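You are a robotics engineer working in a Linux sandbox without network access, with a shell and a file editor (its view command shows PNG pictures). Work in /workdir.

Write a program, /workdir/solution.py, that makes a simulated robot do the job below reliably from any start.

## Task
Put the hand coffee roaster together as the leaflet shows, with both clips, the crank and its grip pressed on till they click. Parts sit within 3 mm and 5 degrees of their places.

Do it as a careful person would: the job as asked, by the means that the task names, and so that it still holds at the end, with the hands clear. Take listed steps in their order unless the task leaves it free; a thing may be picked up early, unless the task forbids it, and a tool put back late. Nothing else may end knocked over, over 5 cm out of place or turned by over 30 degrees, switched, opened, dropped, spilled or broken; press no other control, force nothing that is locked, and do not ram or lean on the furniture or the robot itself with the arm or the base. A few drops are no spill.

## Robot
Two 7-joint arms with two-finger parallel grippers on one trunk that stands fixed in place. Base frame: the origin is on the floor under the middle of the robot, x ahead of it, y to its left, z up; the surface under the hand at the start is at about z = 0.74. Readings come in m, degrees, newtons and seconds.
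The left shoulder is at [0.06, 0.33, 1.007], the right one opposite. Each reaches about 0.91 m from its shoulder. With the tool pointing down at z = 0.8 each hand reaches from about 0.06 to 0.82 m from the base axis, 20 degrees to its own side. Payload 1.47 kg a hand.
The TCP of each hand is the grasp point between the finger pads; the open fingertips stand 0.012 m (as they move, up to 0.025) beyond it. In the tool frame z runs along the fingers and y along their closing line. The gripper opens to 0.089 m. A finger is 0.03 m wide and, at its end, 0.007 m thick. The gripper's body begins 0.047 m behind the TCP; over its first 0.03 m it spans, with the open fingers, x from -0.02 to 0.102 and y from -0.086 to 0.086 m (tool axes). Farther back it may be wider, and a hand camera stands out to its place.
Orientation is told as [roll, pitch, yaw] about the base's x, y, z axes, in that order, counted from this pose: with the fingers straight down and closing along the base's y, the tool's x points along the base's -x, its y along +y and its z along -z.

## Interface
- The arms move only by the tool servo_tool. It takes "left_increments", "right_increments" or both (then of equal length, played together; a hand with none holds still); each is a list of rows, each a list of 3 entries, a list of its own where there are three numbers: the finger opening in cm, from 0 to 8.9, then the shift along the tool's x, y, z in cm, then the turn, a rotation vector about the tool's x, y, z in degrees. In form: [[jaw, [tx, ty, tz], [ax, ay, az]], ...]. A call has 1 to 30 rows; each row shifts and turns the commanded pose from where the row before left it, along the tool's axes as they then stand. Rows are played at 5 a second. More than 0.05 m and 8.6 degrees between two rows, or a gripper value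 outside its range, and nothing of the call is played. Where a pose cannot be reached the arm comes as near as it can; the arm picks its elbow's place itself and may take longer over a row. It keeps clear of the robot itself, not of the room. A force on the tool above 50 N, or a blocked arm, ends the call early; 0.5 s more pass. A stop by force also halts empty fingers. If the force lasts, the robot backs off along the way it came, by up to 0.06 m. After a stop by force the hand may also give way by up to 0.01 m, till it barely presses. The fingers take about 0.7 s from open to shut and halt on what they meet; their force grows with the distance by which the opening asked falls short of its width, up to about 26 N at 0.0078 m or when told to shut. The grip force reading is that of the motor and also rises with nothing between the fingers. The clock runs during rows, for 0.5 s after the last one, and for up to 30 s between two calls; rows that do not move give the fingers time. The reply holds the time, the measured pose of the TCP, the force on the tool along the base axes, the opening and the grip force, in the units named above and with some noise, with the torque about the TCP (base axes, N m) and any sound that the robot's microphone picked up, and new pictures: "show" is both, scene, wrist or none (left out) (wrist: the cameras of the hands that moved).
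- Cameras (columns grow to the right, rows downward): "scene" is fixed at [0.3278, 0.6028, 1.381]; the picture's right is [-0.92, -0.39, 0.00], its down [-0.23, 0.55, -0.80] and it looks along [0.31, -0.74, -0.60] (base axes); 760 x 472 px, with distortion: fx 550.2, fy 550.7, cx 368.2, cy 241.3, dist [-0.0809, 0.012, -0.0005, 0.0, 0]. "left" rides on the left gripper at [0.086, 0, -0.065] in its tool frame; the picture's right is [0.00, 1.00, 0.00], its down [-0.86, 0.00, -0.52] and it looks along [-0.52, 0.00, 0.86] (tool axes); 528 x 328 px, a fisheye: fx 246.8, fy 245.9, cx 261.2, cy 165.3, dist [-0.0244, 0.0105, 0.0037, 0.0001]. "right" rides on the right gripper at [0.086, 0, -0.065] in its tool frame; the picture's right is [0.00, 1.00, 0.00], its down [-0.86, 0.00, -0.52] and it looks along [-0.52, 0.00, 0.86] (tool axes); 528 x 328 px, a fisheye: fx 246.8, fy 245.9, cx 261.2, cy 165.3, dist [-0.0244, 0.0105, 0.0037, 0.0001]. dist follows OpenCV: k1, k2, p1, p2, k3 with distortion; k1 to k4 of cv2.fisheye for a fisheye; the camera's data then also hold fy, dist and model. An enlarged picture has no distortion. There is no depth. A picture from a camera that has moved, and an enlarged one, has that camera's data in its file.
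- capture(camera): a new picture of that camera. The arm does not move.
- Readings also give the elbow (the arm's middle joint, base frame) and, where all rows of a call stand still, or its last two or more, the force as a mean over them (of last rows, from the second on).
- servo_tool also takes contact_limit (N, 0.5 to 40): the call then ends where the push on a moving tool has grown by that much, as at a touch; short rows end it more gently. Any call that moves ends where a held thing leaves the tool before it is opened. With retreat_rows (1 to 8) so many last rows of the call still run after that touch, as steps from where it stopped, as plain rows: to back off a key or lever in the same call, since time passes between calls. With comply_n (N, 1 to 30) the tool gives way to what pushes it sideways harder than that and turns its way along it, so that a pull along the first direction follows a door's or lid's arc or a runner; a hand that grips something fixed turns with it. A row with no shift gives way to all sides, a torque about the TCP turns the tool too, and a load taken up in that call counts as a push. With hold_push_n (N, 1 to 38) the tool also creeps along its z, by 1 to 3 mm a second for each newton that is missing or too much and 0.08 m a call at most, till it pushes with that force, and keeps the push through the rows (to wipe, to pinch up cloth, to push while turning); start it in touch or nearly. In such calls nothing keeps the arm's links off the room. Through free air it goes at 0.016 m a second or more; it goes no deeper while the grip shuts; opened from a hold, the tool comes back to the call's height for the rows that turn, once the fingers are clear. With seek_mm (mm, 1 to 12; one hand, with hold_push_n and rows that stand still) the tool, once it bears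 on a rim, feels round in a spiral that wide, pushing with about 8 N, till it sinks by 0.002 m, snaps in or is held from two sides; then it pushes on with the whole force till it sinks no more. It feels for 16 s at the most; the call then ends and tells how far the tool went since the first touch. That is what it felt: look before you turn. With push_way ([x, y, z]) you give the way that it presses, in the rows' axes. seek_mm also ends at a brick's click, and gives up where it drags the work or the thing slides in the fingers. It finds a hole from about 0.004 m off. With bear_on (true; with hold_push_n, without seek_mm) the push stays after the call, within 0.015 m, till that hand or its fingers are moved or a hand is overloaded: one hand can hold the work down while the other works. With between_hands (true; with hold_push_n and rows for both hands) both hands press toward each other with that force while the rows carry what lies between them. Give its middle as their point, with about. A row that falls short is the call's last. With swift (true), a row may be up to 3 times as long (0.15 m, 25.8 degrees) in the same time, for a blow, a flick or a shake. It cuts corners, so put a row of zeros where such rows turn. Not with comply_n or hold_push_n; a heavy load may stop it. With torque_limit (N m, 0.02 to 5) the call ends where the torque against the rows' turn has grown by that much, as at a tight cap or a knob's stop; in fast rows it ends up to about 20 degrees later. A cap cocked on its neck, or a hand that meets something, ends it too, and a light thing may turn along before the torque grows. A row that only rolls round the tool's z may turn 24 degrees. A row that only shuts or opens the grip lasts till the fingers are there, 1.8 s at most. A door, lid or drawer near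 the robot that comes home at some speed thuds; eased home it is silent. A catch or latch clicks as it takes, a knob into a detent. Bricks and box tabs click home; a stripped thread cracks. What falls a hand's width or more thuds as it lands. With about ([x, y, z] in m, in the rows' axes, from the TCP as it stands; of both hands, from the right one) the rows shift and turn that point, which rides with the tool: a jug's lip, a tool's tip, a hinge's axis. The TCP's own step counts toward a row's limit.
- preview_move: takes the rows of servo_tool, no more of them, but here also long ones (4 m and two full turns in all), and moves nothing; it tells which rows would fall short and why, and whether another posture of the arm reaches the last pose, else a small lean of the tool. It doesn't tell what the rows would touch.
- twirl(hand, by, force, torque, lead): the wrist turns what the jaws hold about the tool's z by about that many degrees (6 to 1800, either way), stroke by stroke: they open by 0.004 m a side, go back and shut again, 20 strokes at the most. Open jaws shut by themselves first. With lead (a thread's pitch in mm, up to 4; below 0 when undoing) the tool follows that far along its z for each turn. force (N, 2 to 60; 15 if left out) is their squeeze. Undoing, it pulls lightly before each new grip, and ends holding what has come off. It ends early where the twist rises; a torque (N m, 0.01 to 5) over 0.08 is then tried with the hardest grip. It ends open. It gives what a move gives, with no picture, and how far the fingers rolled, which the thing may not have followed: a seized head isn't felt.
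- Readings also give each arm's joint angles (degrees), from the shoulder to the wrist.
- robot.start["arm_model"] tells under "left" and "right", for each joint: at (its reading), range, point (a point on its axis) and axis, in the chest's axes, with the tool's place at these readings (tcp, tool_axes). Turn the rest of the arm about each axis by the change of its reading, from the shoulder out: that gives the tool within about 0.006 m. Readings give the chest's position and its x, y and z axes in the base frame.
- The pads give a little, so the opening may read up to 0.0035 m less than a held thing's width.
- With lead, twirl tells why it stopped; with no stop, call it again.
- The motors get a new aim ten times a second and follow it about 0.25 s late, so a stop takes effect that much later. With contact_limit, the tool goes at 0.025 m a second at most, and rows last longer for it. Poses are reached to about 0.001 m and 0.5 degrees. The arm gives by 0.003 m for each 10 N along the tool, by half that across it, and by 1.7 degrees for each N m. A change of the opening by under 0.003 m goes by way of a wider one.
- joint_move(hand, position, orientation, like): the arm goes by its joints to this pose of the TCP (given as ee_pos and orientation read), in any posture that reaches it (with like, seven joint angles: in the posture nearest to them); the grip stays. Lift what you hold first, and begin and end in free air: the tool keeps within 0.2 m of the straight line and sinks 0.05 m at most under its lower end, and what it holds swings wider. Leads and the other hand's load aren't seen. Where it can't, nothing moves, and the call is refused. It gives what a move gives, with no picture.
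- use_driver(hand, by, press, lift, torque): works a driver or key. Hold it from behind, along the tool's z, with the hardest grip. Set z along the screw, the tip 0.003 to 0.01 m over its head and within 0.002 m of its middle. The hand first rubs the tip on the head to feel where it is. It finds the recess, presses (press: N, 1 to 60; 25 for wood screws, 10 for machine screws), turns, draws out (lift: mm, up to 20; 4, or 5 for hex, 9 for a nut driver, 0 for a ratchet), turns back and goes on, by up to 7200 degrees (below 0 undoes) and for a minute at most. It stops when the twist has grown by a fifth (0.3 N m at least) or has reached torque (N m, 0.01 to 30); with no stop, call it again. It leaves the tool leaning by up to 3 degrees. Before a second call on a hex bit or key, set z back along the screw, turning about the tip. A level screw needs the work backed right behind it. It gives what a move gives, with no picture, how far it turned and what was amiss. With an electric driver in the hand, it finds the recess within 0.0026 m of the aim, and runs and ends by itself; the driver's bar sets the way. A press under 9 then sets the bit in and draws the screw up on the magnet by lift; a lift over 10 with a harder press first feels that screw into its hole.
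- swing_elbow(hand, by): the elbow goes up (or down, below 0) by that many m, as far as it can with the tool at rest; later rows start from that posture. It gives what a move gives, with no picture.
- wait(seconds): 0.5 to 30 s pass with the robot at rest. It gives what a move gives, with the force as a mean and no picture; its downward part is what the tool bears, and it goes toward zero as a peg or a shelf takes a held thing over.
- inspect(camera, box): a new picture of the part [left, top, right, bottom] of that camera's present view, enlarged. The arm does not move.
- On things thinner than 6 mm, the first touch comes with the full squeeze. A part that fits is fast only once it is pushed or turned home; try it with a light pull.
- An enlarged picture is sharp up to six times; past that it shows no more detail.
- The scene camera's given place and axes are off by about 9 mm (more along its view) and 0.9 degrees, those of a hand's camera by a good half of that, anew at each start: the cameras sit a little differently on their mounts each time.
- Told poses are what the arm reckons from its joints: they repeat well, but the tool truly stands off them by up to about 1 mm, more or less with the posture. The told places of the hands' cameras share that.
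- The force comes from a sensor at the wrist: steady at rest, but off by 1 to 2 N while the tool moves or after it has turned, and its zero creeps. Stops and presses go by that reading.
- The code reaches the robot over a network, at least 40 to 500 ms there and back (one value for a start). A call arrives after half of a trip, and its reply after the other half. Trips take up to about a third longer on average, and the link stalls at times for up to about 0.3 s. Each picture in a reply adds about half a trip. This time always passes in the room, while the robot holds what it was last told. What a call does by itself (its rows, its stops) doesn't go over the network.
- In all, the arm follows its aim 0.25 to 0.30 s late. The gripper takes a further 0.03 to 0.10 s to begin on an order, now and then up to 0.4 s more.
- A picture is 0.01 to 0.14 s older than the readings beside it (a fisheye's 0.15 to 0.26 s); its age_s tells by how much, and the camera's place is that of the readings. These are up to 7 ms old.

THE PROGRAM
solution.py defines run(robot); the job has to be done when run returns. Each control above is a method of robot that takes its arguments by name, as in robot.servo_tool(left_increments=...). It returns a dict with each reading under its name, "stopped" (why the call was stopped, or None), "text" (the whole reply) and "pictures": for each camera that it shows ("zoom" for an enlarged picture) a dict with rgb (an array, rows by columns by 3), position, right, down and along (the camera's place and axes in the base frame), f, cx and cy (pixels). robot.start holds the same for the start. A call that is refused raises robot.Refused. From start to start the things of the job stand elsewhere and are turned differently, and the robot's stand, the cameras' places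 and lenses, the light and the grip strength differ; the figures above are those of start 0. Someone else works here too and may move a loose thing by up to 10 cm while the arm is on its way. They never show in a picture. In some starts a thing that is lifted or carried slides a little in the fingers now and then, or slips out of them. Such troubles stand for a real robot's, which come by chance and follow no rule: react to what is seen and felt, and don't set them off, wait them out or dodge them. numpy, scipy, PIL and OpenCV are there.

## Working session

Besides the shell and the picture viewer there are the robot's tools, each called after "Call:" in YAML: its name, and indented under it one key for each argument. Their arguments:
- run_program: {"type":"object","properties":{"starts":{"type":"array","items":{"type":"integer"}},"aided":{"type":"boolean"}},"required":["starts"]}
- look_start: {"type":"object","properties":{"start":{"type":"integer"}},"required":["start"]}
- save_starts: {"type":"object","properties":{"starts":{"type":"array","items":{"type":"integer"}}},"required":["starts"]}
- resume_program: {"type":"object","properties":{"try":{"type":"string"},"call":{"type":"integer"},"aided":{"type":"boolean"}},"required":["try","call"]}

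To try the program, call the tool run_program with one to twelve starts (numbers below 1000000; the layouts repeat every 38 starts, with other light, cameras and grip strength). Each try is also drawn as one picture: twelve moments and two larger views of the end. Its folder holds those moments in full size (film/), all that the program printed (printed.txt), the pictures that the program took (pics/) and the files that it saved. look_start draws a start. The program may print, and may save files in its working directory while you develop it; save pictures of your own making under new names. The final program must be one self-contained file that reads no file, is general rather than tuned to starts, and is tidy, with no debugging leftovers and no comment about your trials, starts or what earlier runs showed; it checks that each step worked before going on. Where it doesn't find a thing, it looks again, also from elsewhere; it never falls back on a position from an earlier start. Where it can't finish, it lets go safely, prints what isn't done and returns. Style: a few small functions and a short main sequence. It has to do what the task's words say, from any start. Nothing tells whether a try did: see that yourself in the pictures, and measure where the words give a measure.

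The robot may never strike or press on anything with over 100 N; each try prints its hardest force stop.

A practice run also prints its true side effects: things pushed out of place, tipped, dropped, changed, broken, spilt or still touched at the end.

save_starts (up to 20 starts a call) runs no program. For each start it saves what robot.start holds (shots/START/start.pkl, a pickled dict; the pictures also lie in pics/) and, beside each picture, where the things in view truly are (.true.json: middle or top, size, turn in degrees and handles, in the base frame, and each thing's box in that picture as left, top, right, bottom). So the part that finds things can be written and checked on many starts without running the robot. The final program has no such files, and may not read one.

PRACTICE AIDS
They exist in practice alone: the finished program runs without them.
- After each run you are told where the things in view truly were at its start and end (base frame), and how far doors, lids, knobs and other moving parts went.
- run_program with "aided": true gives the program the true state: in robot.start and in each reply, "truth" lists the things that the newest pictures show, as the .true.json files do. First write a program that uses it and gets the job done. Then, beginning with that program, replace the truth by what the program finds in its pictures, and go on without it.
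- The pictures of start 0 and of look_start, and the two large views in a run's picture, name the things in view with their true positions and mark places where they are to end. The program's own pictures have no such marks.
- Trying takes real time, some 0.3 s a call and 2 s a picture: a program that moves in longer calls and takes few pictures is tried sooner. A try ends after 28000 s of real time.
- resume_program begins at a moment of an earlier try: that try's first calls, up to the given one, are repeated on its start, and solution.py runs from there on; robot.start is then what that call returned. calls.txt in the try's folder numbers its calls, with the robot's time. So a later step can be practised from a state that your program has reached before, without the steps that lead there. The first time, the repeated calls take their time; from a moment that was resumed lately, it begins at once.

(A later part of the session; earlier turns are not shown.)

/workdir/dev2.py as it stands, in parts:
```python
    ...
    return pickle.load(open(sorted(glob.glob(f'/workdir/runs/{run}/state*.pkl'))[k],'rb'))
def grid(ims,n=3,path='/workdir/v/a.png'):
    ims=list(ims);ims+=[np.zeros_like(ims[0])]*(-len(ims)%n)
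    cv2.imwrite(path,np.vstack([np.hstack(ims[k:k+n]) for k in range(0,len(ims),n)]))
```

Call:
run_program:
  starts: [0,1,2,5,6,8,9,11,12,13]
  aided: true

```text
start 0: the program ran to its end; ended at 304 s after 129 calls; force stops 0; side effects: none; picture: runs/009_start0/film.png
truly, at the start (base frame, m): iron roaster base middle [0.61, -0.096, 0.754], turned 91.0 degrees; chaff pan middle [0.746, -0.062, 0.751], turned -22.0 degrees; brass burner cup middle [0.472, -0.098, 0.754], turned -12.0 degrees; felt wick pad middle [0.528, 0.187, 0.748], turned 85.0 degrees; black flame ring middle [0.551, 0.097, 0.747], turned 18.0 degrees; snuffer lid middle [0.869, 0.187, 0.751], turned 18.0 degrees; copper wind shield middle [0.648, 0.056, 0.772], turned -59.0 degrees; red drum stand middle [0.713, 0.095, 0.802], turned -59.0 degrees; brass bearing block middle [0.569, -0.345, 0.748], turned -121.0 degrees; copper wind shield middle [0.68, 0.075, 0.772], turned -59.0 degrees; red drum stand middle [0.746, 0.114, 0.802], turned -59.0 degrees; brass bearing block middle [0.472, 0.027, 0.748], turned 167.0 degrees; pierced steel drum middle [0.775, -0.262, 0.773], turned 164.0 degrees; black keeper clip middle [0.516, -0.23, 0.749], turned -34.0 degrees; black keeper clip middle [0.681, -0.359, 0.749], turned 55.0 degrees; roaster crank middle [0.387, -0.085, 0.753], turned 52.0 degrees
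truly, at the end (base frame, m): iron roaster base middle [0.42, 0.067, 0.761], turned -101.0 degrees; chaff pan middle [0.747, -0.06, 0.751], turned -23.0 degrees; brass burner cup middle [0.472, -0.098, 0.754], turned -12.0 degrees; felt wick pad middle [0.528, 0.187, 0.748], turned 85.0 degrees; black flame ring middle [0.551, 0.097, 0.747], turned 18.0 degrees; snuffer lid middle [0.869, 0.187, 0.751], turned 18.0 degrees; copper wind shield middle [0.648, 0.056, 0.772], turned -59.0 degrees; red drum stand middle [0.713, 0.095, 0.802], turned -59.0 degrees; brass bearing block middle [0.569, -0.345, 0.748], turned -121.0 degrees; copper wind shield middle [0.68, 0.075, 0.772], turned -59.0 degrees; red drum stand middle [0.746, 0.114, 0.802], turned -59.0 degrees; brass bearing block middle [0.474, 0.027, 0.75], turned 167.0 degrees; pierced steel drum middle [0.775, -0.262, 0.773], turned 164.0 degrees; black keeper clip middle [0.516, -0.23, 0.749], turned -34.0 degrees; black keeper clip middle [0.681, -0.359, 0.749], turned 55.0 degrees; roaster crank middle [0.387, -0.085, 0.753], turned 52.0 degrees
the chaff pan stops 8 mm short of its seat
the chaff pan stops 9 mm short of its seat
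the chaff pan stops 21 mm short of its seat
SKIP chaff pan the chaff pan is not in its place
Not done: the chaff pan is not in its place

start 1: the program ran to its end; ended at 745 s after 354 calls; force stops 0; side effects: none; picture: runs/009_start1/film.png
truly, at the start (base frame, m): iron roaster base middle [0.529, -0.045, 0.754], turned 0.0 degrees; chaff pan middle [0.759, 0.05, 0.751], turned 167.0 degrees; brass burner cup middle [0.407, 0.068, 0.754], turned 133.0 degrees; felt wick pad middle [0.517, 0.082, 0.748], turned -169.0 degrees; black flame ring middle [0.677, -0.043, 0.747], turned -107.0 degrees; snuffer lid middle [0.547, 0.152, 0.751], turned 155.0 degrees; copper wind shield middle [0.67, 0.186, 0.772], turned -98.0 degrees; red drum stand middle [0.745, 0.176, 0.802], turned -98.0 degrees; brass bearing block middle [0.588, -0.28, 0.748], turned -121.0 degrees; copper wind shield middle [0.707, 0.181, 0.772], turned -98.0 degrees; red drum stand middle [0.783, 0.17, 0.802], turned -98.0 degrees; brass bearing block middle [0.544, -0.208, 0.748], turned 144.0 degrees; pierced steel drum middle [0.764, -0.23, 0.773], turned 165.0 degrees; black keeper clip middle [0.375, -0.263, 0.749], turned -117.0 degrees; black keeper clip middle [0.644, -0.167, 0.749], turned -72.0 degrees; roaster crank middle [0.43, -0.186, 0.753], turned 43.0 degrees
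truly, at the end (base frame, m): iron roaster base middle [0.49, -0.051, 0.754], turned -100.0 degrees; chaff pan middle [0.491, -0.052, 0.761], turned 80.0 degrees; brass burner cup middle [0.491, -0.052, 0.768], turned 176.0 degrees; felt wick pad middle [0.492, -0.052, 0.766], turned -177.0 degrees; black flame ring middle [0.492, -0.051, 0.783], turned -105.0 degrees; snuffer lid middle [0.492, -0.052, 0.794], turned 126.0 degrees; copper wind shield middle [0.525, -0.058, 0.776], turned -100.0 degrees; red drum stand middle [0.501, 0.011, 0.806], turned 170.0 degrees; brass bearing block middle [0.479, -0.112, 0.846], turned 169.0 degrees; copper wind shield middle [0.455, -0.045, 0.776], turned -100.0 degrees; red drum stand middle [0.479, -0.111, 0.806], turned 170.0 degrees; brass bearing block middle [0.502, 0.011, 0.846], turned 170.0 degrees; pierced steel drum middle [0.489, -0.058, 0.847], turned 170.0 degrees; black keeper clip middle [0.375, -0.263, 0.749], turned -117.0 degrees; black keeper clip middle [0.508, 0.049, 0.748], turned -10.0 degrees; roaster crank middle [0.431, -0.184, 0.753], turned 43.0 degrees
the clip is not where it was
SKIP clip the clip is lost
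the roaster is not where it was
the roaster is not where it was
the roaster is not where it was
SKIP crank the crank is not in its place
Not done: the crank is not in its place

start 2: the program ran to its end; ended at 100 s after 38 calls; force stops 0; side effects: none; picture: runs/009_start2/film.png
truly, at the start (base frame, m): iron roaster base middle [0.633, 0.041, 0.754], turned 177.0 degrees; chaff pan middle [0.794, -0.005, 0.751], turned -12.0 degrees; brass burner cup middle [0.493, 0.057, 0.754], turned -175.0 degrees; felt wick pad middle [0.692, 0.127, 0.748], turned 79.0 degrees; black flame ring middle [0.511, 0.323, 0.747], turned 36.0 degrees; snuffer lid middle [0.587, 0.331, 0.751], turned 86.0 degrees; copper wind shield middle [0.643, 0.24, 0.772], turned -98.0 degrees; red drum stand middle [0.718, 0.229, 0.802], turned -98.0 degrees; brass bearing block middle [0.499, 0.202, 0.748], turned -19.0 degrees; copper wind shield middle [0.68, 0.234, 0.772], turned -98.0 degrees; red drum stand middle [0.756, 0.223, 0.802], turned -98.0 degrees; brass bearing block middle [0.699, -0.151, 0.748], turned -119.0 degrees; pierced steel drum middle [0.791, -0.159, 0.773], turned 158.0 degrees; black keeper clip middle [0.579, -0.171, 0.749], turned 53.0 degrees; black keeper clip middle [0.44, -0.137, 0.749], turned -3.0 degrees; roaster crank middle [0.666, -0.1, 0.753], turned -176.0 degrees
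truly, at the end (base frame, m): iron roaster base middle [0.629, -0.023, 0.754], turned 179.0 degrees; chaff pan middle [0.794, -0.005, 0.751], turned -12.0 degrees; brass burner cup middle [0.493, 0.057, 0.754], turned -175.0 degrees; felt wick pad middle [0.692, 0.127, 0.748], turned 79.0 degrees; black flame ring middle [0.511, 0.323, 0.747], turned 36.0 degrees; snuffer lid middle [0.587, 0.331, 0.751], turned 86.0 degrees; copper wind shield middle [0.643, 0.24, 0.772], turned -98.0 degrees; red drum stand middle [0.718, 0.229, 0.802], turned -98.0 degrees; brass bearing block middle [0.499, 0.202, 0.748], turned -19.0 degrees; copper wind shield middle [0.68, 0.234, 0.772], turned -98.0 degrees; red drum stand middle [0.756, 0.223, 0.802], turned -98.0 degrees; brass bearing block middle [0.699, -0.151, 0.748], turned -119.0 degrees; pierced steel drum middle [0.791, -0.159, 0.773], turned 158.0 degrees; black keeper clip middle [0.579, -0.171, 0.749], turned 53.0 degrees; black keeper clip middle [0.44, -0.137, 0.749], turned -3.0 degrees; roaster crank middle [0.666, -0.1, 0.753], turned -176.0 degrees
Not done: the base is not where it was

start 5: the program ran to its end; ended at 832 s after 394 calls; force stops 0; side effects: none; picture: runs/009_start5/film.png
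truly, at the start (base frame, m): iron roaster base middle [0.466, 0.103, 0.754], turned 60.0 degrees; chaff pan middle [0.694, 0.044, 0.751], turned 74.0 degrees; brass burner cup middle [0.5, -0.095, 0.754], turned 50.0 degrees; felt wick pad middle [0.669, 0.297, 0.748], turned 3.0 degrees; black flame ring middle [0.544, 0.245, 0.747], turned -115.0 degrees; snuffer lid middle [0.628, 0.243, 0.751], turned 4.0 degrees; copper wind shield middle [0.686, 0.199, 0.772], turned -88.0 degrees; red drum stand middle [0.762, 0.201, 0.802], turned -88.0 degrees; brass bearing block middle [0.44, -0.186, 0.748], turned -158.0 degrees; copper wind shield middle [0.724, 0.2, 0.772], turned -88.0 degrees; red drum stand middle [0.8, 0.202, 0.802], turned -88.0 degrees; brass bearing block middle [0.567, -0.2, 0.748], turned -171.0 degrees; pierced steel drum middle [0.755, -0.144, 0.773], turned -174.0 degrees; black keeper clip middle [0.619, 0.12, 0.749], turned 65.0 degrees; black keeper clip middle [0.504, -0.026, 0.749], turned 89.0 degrees; roaster crank middle [0.662, -0.103, 0.753], turned -43.0 degrees
truly, at the end (base frame, m): iron roaster base middle [0.421, 0.049, 0.754], turned 80.0 degrees; chaff pan middle [0.42, 0.05, 0.761], turned 80.0 degrees; brass burner cup middle [0.42, 0.05, 0.768], turned 116.0 degrees; felt wick pad middle [0.421, 0.051, 0.766], turned -36.0 degrees; black flame ring middle [0.421, 0.05, 0.783], turned -147.0 degrees; snuffer lid middle [0.421, 0.05, 0.794], turned -30.0 degrees; copper wind shield middle [0.685, 0.202, 0.772], turned -88.0 degrees; red drum stand middle [0.41, -0.012, 0.806], turned 170.0 degrees; brass bearing block middle [0.411, -0.013, 0.846], turned 170.0 degrees; copper wind shield middle [0.456, 0.043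, 0.776], turned -100.0 degrees; red drum stand middle [0.432, 0.112, 0.806], turned 170.0 degrees; brass bearing block middle [0.432, 0.113, 0.846], turned 170.0 degrees; pierced steel drum middle [0.423, 0.058, 0.847], turned -9.0 degrees; black keeper clip middle [0.432, 0.109, 0.865], turned -10.0 degrees; black keeper clip middle [0.405, -0.05, 0.749], turned -4.0 degrees; roaster crank middle [0.478, -0.278, 0.753], turned -99.0 degrees
the wind shield stops 7 mm short of its seat
the wind shield stops 7 mm short of its seat
SKIP wind shield the wind shield is lost
the wind shield stops 4 mm short of its seat
the right hand does not get to its place
the right hand does not get to its place
the right hand does not get to its place
SKIP crank the crank is not in its place
Not done: the crank is not in its place

start 6: the program ran to its end; ended at 968 s after 427 calls; force stops 0; side effects: none; picture: runs/009_start6/film.png
truly, at the start (base frame, m): iron roaster base middle [0.538, -0.102, 0.754], turned -91.0 degrees; chaff pan middle [0.365, 0.083, 0.751], turned 129.0 degrees; brass burner cup middle [0.509, 0.085, 0.754], turned 148.0 degrees; felt wick pad middle [0.584, 0.096, 0.748], turned 9.0 degrees; black flame ring middle [0.801, 0.182, 0.747], turned -87.0 degrees; snuffer lid middle [0.662, 0.16, 0.751], turned -161.0 degrees; copper wind shield middle [0.639, 0.062, 0.772], turned -86.0 degrees; red drum stand middle [0.715, 0.067, 0.802], turned -86.0 degrees; brass bearing block middle [0.566, -0.241, 0.748], turned 129.0 degrees; copper wind shield middle [0.677, 0.065, 0.772], turned -86.0 degrees; red drum stand middle [0.753, 0.07, 0.802], turned -86.0 degrees; brass bearing block middle [0.431, -0.13, 0.748], turned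 25.0 degrees; pierced steel drum middle [0.682, -0.294, 0.773], turned -141.0 degrees; black keeper clip middle [0.333, -0.105, 0.749], turned -164.0 degrees; black keeper clip middle [0.428, -0.05, 0.749], turned -100.0 degrees; roaster crank middle [0.696, -0.092, 0.753], turned -113.0 degrees
truly, at the end (base frame, m): iron roaster base middle [0.538, -0.102, 0.754], turned -91.0 degrees; chaff pan middle [0.539, -0.102, 0.761], turned 89.0 degrees; brass burner cup middle [0.54, -0.102, 0.768], turned -156.0 degrees; felt wick pad middle [0.541, -0.101, 0.766], turned -5.0 degrees; black flame ring middle [0.541, -0.102, 0.783], turned -100.0 degrees; snuffer lid middle [0.541, -0.102, 0.794], turned 170.0 degrees; copper wind shield middle [0.638, 0.062, 0.772], turned -88.0 degrees; red drum stand middle [0.54, -0.04, 0.806], turned -1.0 degrees; brass bearing block middle [0.537, -0.164, 0.846], turned 178.0 degrees; copper wind shield middle [0.503, -0.101, 0.776], turned -91.0 degrees; red drum stand middle [0.537, -0.164, 0.806], turned 179.0 degrees; brass bearing block middle [0.54, -0.04, 0.846], turned 178.0 degrees; pierced steel drum middle [0.539, -0.11, 0.847], turned 178.0 degrees; black keeper clip middle [0.541, -0.006, 0.748], turned -176.0 degrees; black keeper clip middle [0.428, -0.05, 0.749], turned -100.0 degrees; roaster crank middle [0.354, 0.014, 0.753], turned 45.0 degrees
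the wind shield stops 16 mm short of its seat
the wind shield stops 3 mm short of its seat
SKIP wind shield the wind shield is lost
the bearing block has slipped out of the fingers
the clip is not where it was
no way to take the clip to its seat
SKIP clip the left hand does not get to its place
the roaster is not where it was
the roaster is not where it was
the roaster is not where it was
SKIP crank the crank is not in its place
Not done: the crank is not in its place

start 8: the program ran to its end; ended at 719 s after 331 calls; force stops 0; side effects: none; picture: runs/009_start8/film.png
truly, at the start (base frame, m): iron roaster base middle [0.568, -0.036, 0.754], turned -78.0 degrees; chaff pan middle [0.706, 0.038, 0.751], turned 28.0 degrees; brass burner cup middle [0.528, 0.146, 0.754], turned -123.0 degrees; felt wick pad middle [0.316, 0.108, 0.748], turned 13.0 degrees; black flame ring middle [0.389, 0.306, 0.747], turned 111.0 degrees; snuffer lid middle [0.381, 0.002, 0.751], turned -176.0 degrees; copper wind shield middle [0.597, 0.165, 0.772], turned -90.0 degrees; red drum stand middle [0.673, 0.165, 0.802], turned -90.0 degrees; brass bearing block middle [0.321, -0.119, 0.748], turned -164.0 degrees; copper wind shield middle [0.635, 0.165, 0.772], turned -90.0 degrees; red drum stand middle [0.711, 0.165, 0.802], turned -90.0 degrees; brass bearing block middle [0.375, -0.12, 0.748], turned 142.0 degrees; pierced steel drum middle [0.734, -0.188, 0.773], turned 177.0 degrees; black keeper clip middle [0.494, -0.226, 0.749], turned 22.0 degrees; black keeper clip middle [0.445, -0.087, 0.749], turned 93.0 degrees; roaster crank middle [0.516, -0.168, 0.753], turned -49.0 degrees
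truly, at the end (base frame, m): iron roaster base middle [0.55, -0.009, 0.754], turned -100.0 degrees; chaff pan middle [0.55, -0.01, 0.761], turned 80.0 degrees; brass burner cup middle [0.551, -0.01, 0.768], turned -103.0 degrees; felt wick pad middle [0.551, -0.011, 0.766], turned -14.0 degrees; black flame ring middle [0.551, -0.011, 0.783], turned 77.0 degrees; snuffer lid middle [0.551, -0.011, 0.794], turned 174.0 degrees; copper wind shield middle [0.587, 0.164, 0.772], turned -91.0 degrees; red drum stand middle [0.561, 0.052, 0.806], turned 170.0 degrees; brass bearing block middle [0.56, 0.053, 0.846], turned -10.0 degrees; copper wind shield middle [0.514, -0.003, 0.776], turned -100.0 degrees; red drum stand middle [0.539, -0.07, 0.806], turned -10.0 degrees; brass bearing block middle [0.539, -0.07, 0.846], turned 170.0 degrees; pierced steel drum middle [0.548, -0.015, 0.847], turned 170.0 degrees; black keeper clip middle [0.54, -0.066, 0.866], turned -10.0 degrees; black keeper clip middle [0.561, 0.053, 0.864], turned 170.0 degrees; roaster crank middle [0.64, -0.158, 0.753], turned -42.0 degrees
the wind shield stops 5 mm short of its seat
the wind shield stops 3 mm short of its seat
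SKIP wind shield the wind shield is lost
the wind shield is not where it was
the roaster is not where it was
SKIP crank the crank has slipped out of the fingers
Not done: the crank has slipped out of the fingers

start 9: the program ran to its end; ended at 726 s after 339 calls; force stops 0; side effects: none; picture: runs/009_start9/film.png
truly, at the start (base frame, m): iron roaster base middle [0.538, 0.038, 0.754], turned -80.0 degrees; chaff pan middle [0.668, 0.049, 0.751], turned 87.0 degrees; brass burner cup middle [0.337, -0.038, 0.754], turned 108.0 degrees; felt wick pad middle [0.549, 0.261, 0.748], turned 64.0 degrees; black flame ring middle [0.537, 0.171, 0.747], turned 64.0 degrees; snuffer lid middle [0.741, 0.017, 0.751], turned 133.0 degrees; copper wind shield middle [0.616, 0.254, 0.772], turned -107.0 degrees; red drum stand middle [0.689, 0.232, 0.802], turned -107.0 degrees; brass bearing block middle [0.523, -0.1, 0.748], turned 68.0 degrees; copper wind shield middle [0.653, 0.243, 0.772], turned -107.0 degrees; red drum stand middle [0.725, 0.22, 0.802], turned -107.0 degrees; brass bearing block middle [0.433, 0.07, 0.748], turned 6.0 degrees; pierced steel drum middle [0.718, -0.104, 0.773], turned -176.0 degrees; black keeper clip middle [0.611, -0.13, 0.749], turned -15.0 degrees; black keeper clip middle [0.392, -0.071, 0.749], turned 81.0 degrees; roaster crank middle [0.392, -0.152, 0.753], turned 10.0 degrees
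truly, at the end (base frame, m): iron roaster base middle [0.537, 0.039, 0.754], turned -80.0 degrees; chaff pan middle [0.538, 0.04, 0.761], turned 100.0 degrees; brass burner cup middle [0.539, 0.04, 0.768], turned 87.0 degrees; felt wick pad middle [0.54, 0.039, 0.766], turned 34.0 degrees; black flame ring middle [0.539, 0.04, 0.783], turned 47.0 degrees; snuffer lid middle [0.54, 0.04, 0.794], turned 71.0 degrees; copper wind shield middle [0.573, 0.044, 0.776], turned -80.0 degrees; red drum stand middle [0.527, 0.1, 0.806], turned -170.0 degrees; brass bearing block middle [0.548, -0.022, 0.846], turned -170.0 degrees; copper wind shield middle [0.502, 0.033, 0.776], turned 100.0 degrees; red drum stand middle [0.548, -0.023, 0.806], turned -170.0 degrees; brass bearing block middle [0.528, 0.101, 0.846], turned 10.0 degrees; pierced steel drum middle [0.539, 0.033, 0.847], turned -171.0 degrees; black keeper clip middle [0.548, -0.018, 0.865], turned -170.0 degrees; black keeper clip middle [0.527, 0.101, 0.864], turned 9.0 degrees; roaster crank middle [0.551, -0.049, 0.83], turned -171.0 degrees
the wind shield stops 3 mm short of its seat
the grip is not where it was

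start 11: the program ran to its end; ended at 884 s after 384 calls; force stops 0; side effects: none; picture: runs/009_start11/film.png
truly, at the start (base frame, m): iron roaster base middle [0.57, 0.044, 0.754], turned -89.0 degrees; chaff pan middle [0.671, 0.052, 0.751], turned -89.0 degrees; brass burner cup middle [0.461, 0.227, 0.754], turned -109.0 degrees; felt wick pad middle [0.309, 0.159, 0.748], turned -6.0 degrees; black flame ring middle [0.454, 0.338, 0.747], turned 94.0 degrees; snuffer lid middle [0.468, -0.035, 0.751], turned -103.0 degrees; copper wind shield middle [0.63, 0.261, 0.772], turned -92.0 degrees; red drum stand middle [0.706, 0.259, 0.802], turned -92.0 degrees; brass bearing block middle [0.548, 0.169, 0.748], turned 138.0 degrees; copper wind shield middle [0.668, 0.26, 0.772], turned -92.0 degrees; red drum stand middle [0.744, 0.258, 0.802], turned -92.0 degrees; brass bearing block middle [0.411, 0.128, 0.748], turned -36.0 degrees; pierced steel drum middle [0.698, -0.158, 0.773], turned -153.0 degrees; black keeper clip middle [0.757, 0.046, 0.749], turned -101.0 degrees; black keeper clip middle [0.583, -0.202, 0.749], turned -170.0 degrees; roaster crank middle [0.577, -0.11, 0.753], turned 90.0 degrees
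truly, at the end (base frame, m): iron roaster base middle [0.569, 0.044, 0.754], turned -89.0 degrees; chaff pan middle [0.57, 0.044, 0.761], turned -89.0 degrees; brass burner cup middle [0.57, 0.043, 0.768], turned 170.0 degrees; felt wick pad middle [0.571, 0.042, 0.766], turned -28.0 degrees; black flame ring middle [0.571, 0.043, 0.783], turned 55.0 degrees; snuffer lid middle [0.57, 0.043, 0.794], turned -88.0 degrees; copper wind shield middle [0.605, 0.044, 0.776], turned -89.0 degrees; red drum stand middle [0.568, 0.106, 0.806], turned -179.0 degrees; brass bearing block middle [0.572, -0.018, 0.846], turned -178.0 degrees; copper wind shield middle [0.668, 0.258, 0.772], turned -92.0 degrees; red drum stand middle [0.571, -0.018, 0.806], turned 1.0 degrees; brass bearing block middle [0.569, 0.106, 0.846], turned 2.0 degrees; pierced steel drum middle [0.571, 0.035, 0.847], turned -178.0 degrees; black keeper clip middle [0.757, 0.046, 0.749], turned -101.0 degrees; black keeper clip middle [0.567, 0.166, 0.749], turned 70.0 degrees; roaster crank middle [0.573, -0.047, 0.829], turned -179.0 degrees
the chaff pan is not where it was
the wind shield stops 8 mm short of its seat
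the wind shield stops 11 mm short of its seat
the wind shield stops 4 mm short of its seat
SKIP wind shield the wind shield is lost
the drum stops 6 mm short of its seat
the clip is not where it was
SKIP clip the clip is lost
the grip is not where it was
the grip is not where it was
the grip is not where it was
SKIP grip the grip is not in its place

start 12: the program ran to its end; ended at 437 s after 182 calls; force stops 0; side effects: none; picture: runs/009_start12/film.png
truly, at the start (base frame, m): iron roaster base middle [0.578, -0.011, 0.754], turned -4.0 degrees; chaff pan middle [0.715, 0.043, 0.751], turned 95.0 degrees; brass burner cup middle [0.391, 0.246, 0.754], turned -63.0 degrees; felt wick pad middle [0.692, 0.328, 0.748], turned 101.0 degrees; black flame ring middle [0.581, 0.105, 0.747], turned 45.0 degrees; snuffer lid middle [0.478, 0.288, 0.751], turned 109.0 degrees; copper wind shield middle [0.655, 0.192, 0.772], turned -86.0 degrees; red drum stand middle [0.731, 0.198, 0.802], turned -86.0 degrees; brass bearing block middle [0.572, 0.188, 0.748], turned 95.0 degrees; copper wind shield middle [0.693, 0.195, 0.772], turned -86.0 degrees; red drum stand middle [0.769, 0.2, 0.802], turned -86.0 degrees; brass bearing block middle [0.691, -0.151, 0.748], turned 164.0 degrees; pierced steel drum middle [0.775, -0.137, 0.773], turned -173.0 degrees; black keeper clip middle [0.597, -0.246, 0.749], turned -162.0 degrees; black keeper clip middle [0.441, -0.022, 0.749], turned 170.0 degrees; roaster crank middle [0.473, -0.186, 0.753], turned 71.0 degrees
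truly, at the end (base frame, m): iron roaster base middle [0.545, -0.042, 0.754], turned 77.0 degrees; chaff pan middle [0.546, -0.043, 0.761], turned 77.0 degrees; brass burner cup middle [0.547, -0.043, 0.768], turned 179.0 degrees; felt wick pad middle [0.547, -0.043, 0.766], turned 7.0 degrees; black flame ring middle [0.547, -0.043, 0.783], turned 20.0 degrees; snuffer lid middle [0.548, -0.044, 0.794], turned 72.0 degrees; copper wind shield middle [0.655, 0.193, 0.772], turned -86.0 degrees; red drum stand middle [0.731, 0.199, 0.802], turned -86.0 degrees; brass bearing block middle [0.572, 0.188, 0.748], turned 95.0 degrees; copper wind shield middle [0.693, 0.195, 0.772], turned -86.0 degrees; red drum stand middle [0.769, 0.2, 0.802], turned -86.0 degrees; brass bearing block middle [0.691, -0.151, 0.748], turned 164.0 degrees; pierced steel drum middle [0.775, -0.137, 0.773], turned -173.0 degrees; black keeper clip middle [0.597, -0.246, 0.749], turned -162.0 degrees; black keeper clip middle [0.441, -0.022, 0.749], turned 170.0 degrees; roaster crank middle [0.473, -0.186, 0.753], turned 71.0 degrees
the stand stops 15 mm short of its seat
the stand stops 18 mm short of its seat
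SKIP stand the stand is lost
Not done: the stand is lost

start 13: the program ran to its end; ended at 106 s after 39 calls; force stops 0; side effects: none; picture: runs/009_start13/film.png
truly, at the start (base frame, m): iron roaster base middle [0.39, 0.046, 0.754], turned 52.0 degrees; chaff pan middle [0.581, -0.006, 0.751], turned -30.0 degrees; brass burner cup middle [0.606, 0.119, 0.754], turned 136.0 degrees; felt wick pad middle [0.532, 0.289, 0.748], turned -147.0 degrees; black flame ring middle [0.383, 0.188, 0.747], turned -66.0 degrees; snuffer lid middle [0.5, 0.23, 0.751], turned 23.0 degrees; copper wind shield middle [0.634, 0.25, 0.772], turned -88.0 degrees; red drum stand middle [0.71, 0.253, 0.802], turned -88.0 degrees; brass bearing block middle [0.461, -0.098, 0.748], turned 72.0 degrees; copper wind shield middle [0.672, 0.251, 0.772], turned -88.0 degrees; red drum stand middle [0.748, 0.254, 0.802], turned -88.0 degrees; brass bearing block middle [0.392, -0.124, 0.748], turned 86.0 degrees; pierced steel drum middle [0.617, -0.175, 0.773], turned 178.0 degrees; black keeper clip middle [0.471, -0.206, 0.749], turned 155.0 degrees; black keeper clip middle [0.766, -0.214, 0.749], turned 49.0 degrees; roaster crank middle [0.694, 0.095, 0.753], turned 68.0 degrees
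truly, at the end (base frame, m): iron roaster base middle [0.316, 0.06, 0.754], turned 53.0 degrees; chaff pan middle [0.581, -0.006, 0.751], turned -30.0 degrees; brass burner cup middle [0.606, 0.119, 0.754], turned 136.0 degrees; felt wick pad middle [0.532, 0.289, 0.748], turned -147.0 degrees; black flame ring middle [0.383, 0.188, 0.747], turned -66.0 degrees; snuffer lid middle [0.5, 0.23, 0.751], turned 23.0 degrees; copper wind shield middle [0.634, 0.25, 0.772], turned -88.0 degrees; red drum stand middle [0.71, 0.253, 0.802], turned -88.0 degrees; brass bearing block middle [0.461, -0.098, 0.748], turned 72.0 degrees; copper wind shield middle [0.672, 0.251, 0.772], turned -88.0 degrees; red drum stand middle [0.748, 0.254, 0.802], turned -88.0 degrees; brass bearing block middle [0.392, -0.124, 0.748], turned 86.0 degrees; pierced steel drum middle [0.617, -0.175, 0.773], turned 178.0 degrees; black keeper clip middle [0.471, -0.206, 0.749], turned 155.0 degrees; black keeper clip middle [0.766, -0.214, 0.749], turned 49.0 degrees; roaster crank middle [0.694, 0.095, 0.753], turned 68.0 degrees
Not done: the base is not where it was
```

```bash
cd /workdir
cat > lg.sh <<'E'
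#!/bin/bash
# lg.sh run from to : compact log
awk -v a=$2 -v b=$3 '{n=substr($1,2)+0} n>=a && n<=b' /workdir/runs/$1/log.txt | sed -e 's/ cpu=[0-9]*//' -e "s/'push_way.*]}/}/" -e 's/the force on the tool changed by as much as was asked/touch/' -e 's/  */ /g' -e 's/\[ /[/g' -e "s/'contact_limit'/cl/" ${Q:--e 's/ q \[[^]]*\]//'} | cut -c1-${W:-190}
E
sed -i 's/ ${Q:--e .*} | cut/ | (if [ -z "$Q" ]; then sed "s@ q \\[[^]]*\\]@@"; else cat; fi) | cut/' lg.sh; chmod +x lg.sh; grep -h "=====" runs/009_start9/log.txt | tail -5; ./lg.sh 009_start9 262 339 | grep -v "servo . [0-9]* p.*F .[-0-9. ]*\] gap [0-9.]* 0\.[0-9] *$"
```

```text
[231 t=479 cpu=49] ===== (11, 'drum')
[247 t=517 cpu=53] ===== (12, 'clip')
[264 t=560 cpu=55] ===== (13, 'clip')
[282 t=599 cpu=56] ===== (14, 'crank')
[306 t=650 cpu=57] ===== (15, 'grip')
[264 t=560] REG 63 fit_part clip 1 moved [0.9 -1.7 0.2 0.2 0.2 0. ] at [527.4 98.3 862.7] sup 0.57
[264 t=560] ===== (13, 'clip')
[264 t=560] plan clip right w 43.8 grasp [-0. -8. 34.8 -0. -0. -90. ] posture [513.3 44.7 -125.8] [514.1 57.6 68.3]
[268 t=572] REG 64 confirm clip 1 moved [0.2 -0.1 -0. 0. 0. 0.7] at [609.4 -130.2 749. ] sup 0.61
[270 t=576] servo r 6 {cl: 5} p [611. -123.5 774.4] [0.2 -0.1 75.4] F [0.1 0.3 0.4] gap 51.1 0.1 
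[272 t=578] servo r 2 p [611.9 -122.5 774.8] [0.1 -0.1 75.8] F [-0.3 0.2 0.4] gap 44.1 28.0 
[273 t=580] servo r 4 p [611.9 -122.9 829.8] [0.1 -0.1 75.8] F [-0.2 0.3 -0.2] gap 44.1 27.9 
[274 t=587] servo r 30 p [549.5 -28.7 922.3] [0.2 -0.2 -80.3] F [0. 0.1 -0.1] gap 44.1 27.8 
[275 t=588] servo r 2 p [549.4 -29. 921.8] [0.1 -0.3 -80.4] F [-0.3 0.3 -0.6] gap 44.1 27.7 
[276 t=588] REG 65 check_grasp clip 1 moved [0.6 -3.3 -3.1 -1.2 -0.2 -0. ] at [548.8 -23.9 892.7] sup 0.54
[276 t=588] REG 66 measure_seat stand 1 moved [-1.5 1.8 0. 0. 0. -0. ] at [546.2 -20.4 806. ] sup 0.67
[277 t=590] servo r 4 p [546.8 -25.9 904.1] [-0.2 1.4 -79.9] F [0.2 0.1 0. ] gap 44.1 27.1 
[278 t=592] servo r 9 {cl: 4} p [547.2 -25. 896.6] [0.1 1. -80.4] F [-0.4 -0.1 0.2] gap 44.1 27.6 STOP stopped in row 7 (right hand): touch; 
[279 t=595] servo r 14 {cl: 30} p [548.2 -21.8 891.4] [0.7 1.4 -80.2] F [-4.8 -1. 19.3] gap 44.1 27.9 
[282 t=599] REG 67 fit_part clip 1 moved [-0.6 3.6 0. -0. 0.1 -0.2] at [547.2 -18.5 862.5] sup 0.19
[282 t=599] ===== (14, 'crank')
[282 t=599] plan crank right w 20 grasp [-4.1 2.4 35.3 -39. 10.4 145.5] posture [259.1 24.2 -130.5] [541.8 86. -77.2]
[284 t=607] REG 68 confirm crank 1 moved [1. 0.4 -0. 0. 0. -0.3] at [392. -151.8 753. ] sup 0.68
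[286 t=611] servo r 6 {cl: 5} p [370.2 -152.9 775.2] [0.3 30.2 160.5] F [-0.4 -0.6 -0.4] gap 28.1 0.0 
[288 t=613] servo r 2 p [370.3 -153.9 775.5] [-0.1 30. 160.4] F [-0.2 -0.4 -0.4] gap 18.3 28.1 
[289 t=615] servo r 4 p [369.7 -153.4 829.9] [-0.1 30. 160.4] F [-0.9 -0.2 -0.5] gap 18.3 27.8 
[290 t=621] servo r 29 p [576.3 -170.6 851.8] [49.1 -48.6 59.1] F [3.9 -1. 2.1] gap 18.3 27.8 
[294 t=632] servo l 6 {cl: 5} p [533.7 59.1 857.6] [0. 0.1 -79.9] F [0.2 0.1 0.2] gap 64.0 0.1 
[296 t=635] servo l 2 p [533.8 57.9 859.2] [0.1 -0.3 -80.4] F [0.1 0.3 2.7] gap 55.0 28.2 
[297 t=637] servo r 4 p [564.9 -110.5 851.2] [49.1 -48.6 58.9] F [3.9 -1. 2.3] gap 18.3 27.9 
[298 t=637] REG 69 check_grasp crank 1 moved [0.4 -0.4 0.8 -1.1 -0.2 0.7] at [559.4 -89.1 830.6] sup 0.26
[298 t=637] REG 70 measure_seat drum 1 moved [-0.9 0.9 -0. 0. 0. -0. ] at [537.9 30.5 847. ] sup 0.82
[299 t=638] servo r 4 p [560.8 -89.7 849.7] [49.9 -49.7 57.3] F [3.7 -1.1 2.2] gap 18.3 28.0 
[300 t=641] servo r 10 {cl: 4} p [557.3 -70.1 849.8] [50.7 -49.1 57.2] F [1. -1.5 0.4] gap 18.3 27.7 heard: snap
[301 t=644] servo r 9 {cl: 30} p [557.1 -66.2 849.9] [50.6 -49. 57. ] F [1.7 -11.1 3.2] gap 18.3 28.4 
[306 t=650] REG 71 fit_part crank 1 moved [-1.4 2.7 0.2 0. -0.1 -0. ] at [551.5 -48.6 829.3] sup 0.33
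[306 t=650] ===== (15, 'grip')
[306 t=650] plan grip right w 22.2 grasp [0.5 -1.7 40.2 9.2 -7. 104.7] posture [475.6 42.6 -75.3] [506.9 86.1 148.3]
[309 t=659] REG 72 confirm grip 1 moved [0.9 -1.4 -0. 0. 0. 0. ] at [591.2 -194.1 758.5] sup 0.19
[309 t=659] TROUBLE in pick_up the grip is not where it was
[309 t=659] TROUBLE in fit_part the grip is not where it was
[315 t=672] plan grip right w 22.2 grasp [0.5 1.7 40.2 -9.2 -7. -104.7] posture [497.5 49.9 50. ] [506.9 86.1 148.3]
[317 t=679] REG 73 confirm grip 1 moved [-0.2 -0.2 -0.2 0. 0. 0. ] at [590.8 -192.5 758.3] sup 0.41
[319 t=682] servo r 6 {cl: 5} p [590.8 -191.3 779. ] [0.1 -10.2 -105.3] F [0.1 0. 0.1] gap 29.6 0.0 
[321 t=684] servo r 2 p [590.9 -190.7 780.5] [-0.1 -9.5 -104.7] F [0.2 0. 0. ] gap 21.8 27.6 
[322 t=686] servo r 4 p [591. -191.2 835.2] [-0.3 -9.9 -104.7] F [0.1 0.1 -0.2] gap 21.8 28.0 
[323 t=691] servo r 23 p [576.9 -187.7 811.5] [3. 80. -77.2] F [3.9 -3.7 0.3] gap 21.8 27.9 
[326 t=698] servo l 6 {cl: 5} p [533.7 58.2 857.1] [-0.3 -0.3 -80.2] F [-0.1 -0.2 0.4] gap 64.0 0.1 
[328 t=701] servo l 2 p [533.3 59.3 858.5] [0.1 0. -80.3] F [0. -0.5 0. ] gap 55.0 27.1 
[329 t=702] servo r 4 p [566.8 -128.4 811. ] [-1. 80. -81.1] F [3.6 -4. 1. ] gap 21.8 27.8 
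[330 t=702] REG 74 check_grasp grip 1 moved [0.4 -1.9 3.7 2.4 0.4 0.1] at [563.3 -108.2 813. ] sup 0.47
[330 t=702] REG 75 measure_seat crank 1 moved [-1.1 2.4 0.1 0. 0. 0. ] at [551.7 -49. 829.2] sup 0.40
[331 t=704] servo r 4 p [561.1 -104.5 808.1] [-0.3 77.8 -80.5] F [3.3 -4.1 0.9] gap 21.8 27.5 
[332 t=706] servo r 13 {cl: 4} p [560.1 -99.6 807.3] [-0.2 77.8 -80.6] F [0.5 0. 0.1] gap 21.8 27.5 STOP stopped in row 6 (right hand): touch; 
[333 t=716] servo r 10 {'hold_push_n': 10, 'seek_mm': 3, } p [558.7 -91.6 811.4] [-1.5 77.3 -81.2] F [-1.4 0.8 0.4] gap 21.5 28.1 STOP the right tool went since the first touch: [-0.0019, 0.
[334 t=720] servo r 18 {cl: 30} p [556.9 -76.8 812. ] [-0.8 77.1 -80.9] F [-3.2 -11.7 5.7] gap 21.5 28.3 
[339 t=726] REG 76 fit_part grip 1 moved [-4.7 -1. -0.3 0.4 -0.1 0. ] at [550.2 -64. 808.7] sup 0.38
[339 t=726] END
```

View /workdir/runs/009_start9/film.png

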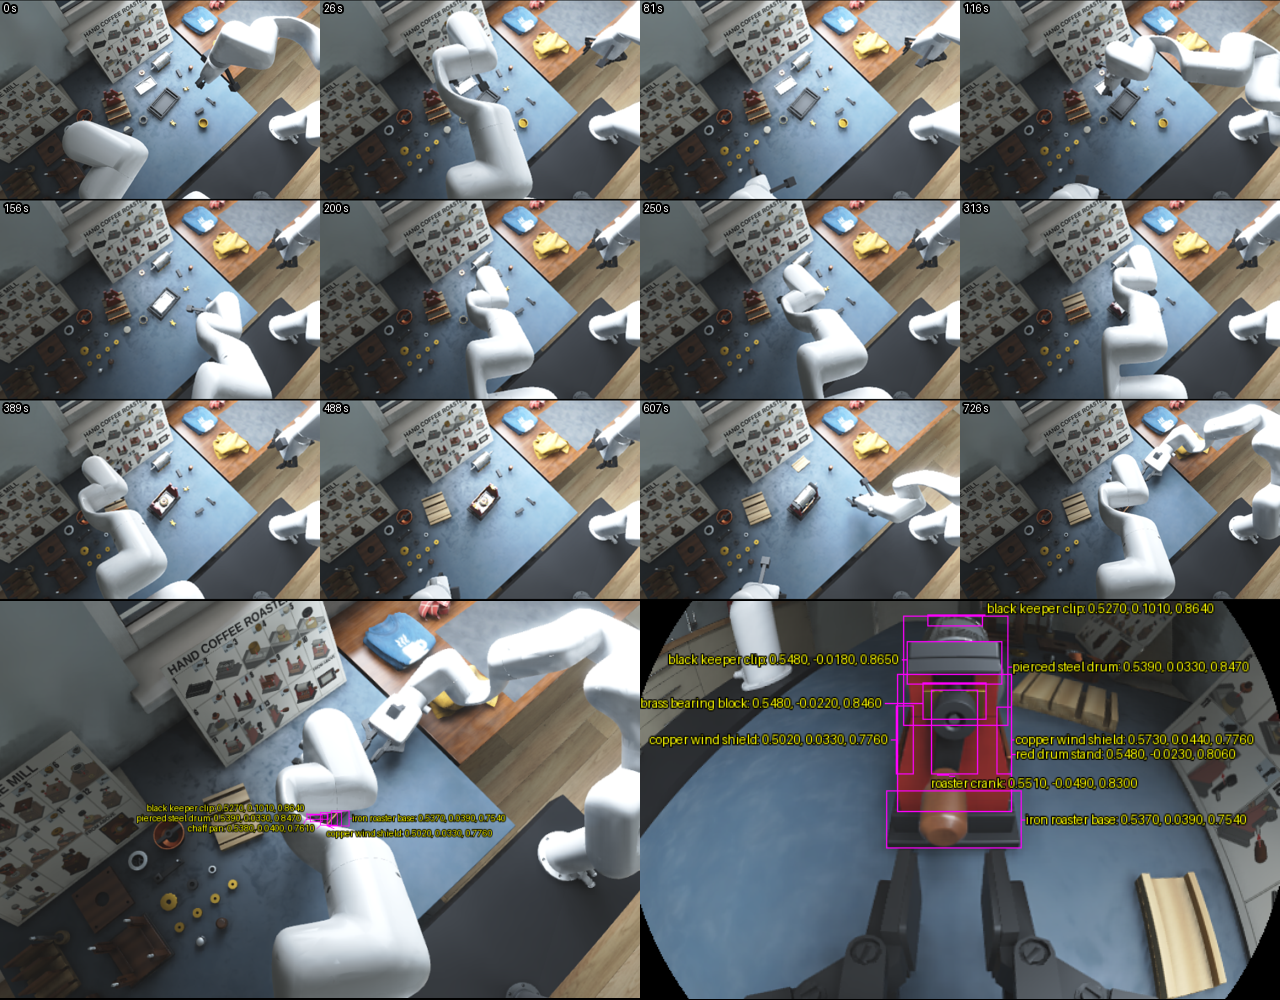

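```bash
cd /workdir; for r in runs/009*; do awk -v r=${r#runs/009_} '/=====/{s=$NF} /heard/{split($0,a,"heard");print r,s,substr($1,2),substr(a[2],1,30)}' $r/log.txt; done | tr '\n' ';'; echo; ./lg.sh 009_start9 256 261; cat > mk.py <<'E'
import sys,cv2,numpy as np
# mk.py n run:k run:k ... -> v/a.png of reg overlays
n=int(sys.argv[1]);ims=[]
for a in sys.argv[2:]:
    r,ks=a.split(':')
    for k in ks.split(','):
        im=cv2.imread(f'/workdir/runs/{r}/reg{int(k):03d}.jpg');cv2.putText(im,f'{r[-2:]}:{k}',(5,20),0,.6,(0,255,255),2);ims.append(im)
ims+=[np.zeros_like(ims[0])]*(-len(ims)%n)
cv2.imwrite('/workdir/v/a.png',np.vstack([np.hstack(ims[k:k+n]) for k in range(0,len(ims),n)]))
E
python3 mk.py 4 009_start9:61,63,65,67,69,71,74,76
```

```text
start1 'clip') 247 : thud;start11 'clip') 323 : thud;start11 'crank') 354 : snap;start5 'clip') 307 : thud;start6 'clip') 312 : thud;start8 'crank') 331 : thud | stopped in row 10 (ri;start9 'crank') 300 : snap;
[256 t=540] servo l 18 p [525.8 108.2 921.3] [0.2 0. 99.9] F [-1. 0.5 -2. ] gap 44.1 27.9 
[257 t=540] REG 61 check_grasp clip 1 moved [-0.5 2.8 -2.1 4.2 0.7 0.1] at [527.4 102.6 894.4] sup 0.69
[257 t=540] REG 62 measure_seat stand 1 moved [0.4 -0.5 -0. 0. 0. -0. ] at [527. 99.5 806. ] sup 0.68
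[258 t=542] servo l 4 p [525.5 106.7 901.9] [-0.2 4.3 99.8] F [-0.4 0.3 -1.8] gap 44.1 27.1 
[259 t=544] servo l 8 {cl: 4} p [526.3 106.8 896.7] [0.5 4.2 99.4] F [-0.3 0.4 0.2] gap 44.1 28.0 STOP stopped in row 6 (left hand): touch; 
[260 t=554] servo l 10 {'hold_push_n': 10, 'seek_mm': 3, } p [525.2 103.2 889.1] [0.1 4.5 99.4] F [-0.7 1. 1.7] gap 44.1 28.0 STOP the left tool went since the first touch: [-0.0012, -0.0032
[261 t=556] servo l 10 {cl: 30} p [527.1 102.3 886.7] [-0.2 5.1 99.3] F [-7.2 3.2 19.3] gap 44.1 28.0 
```

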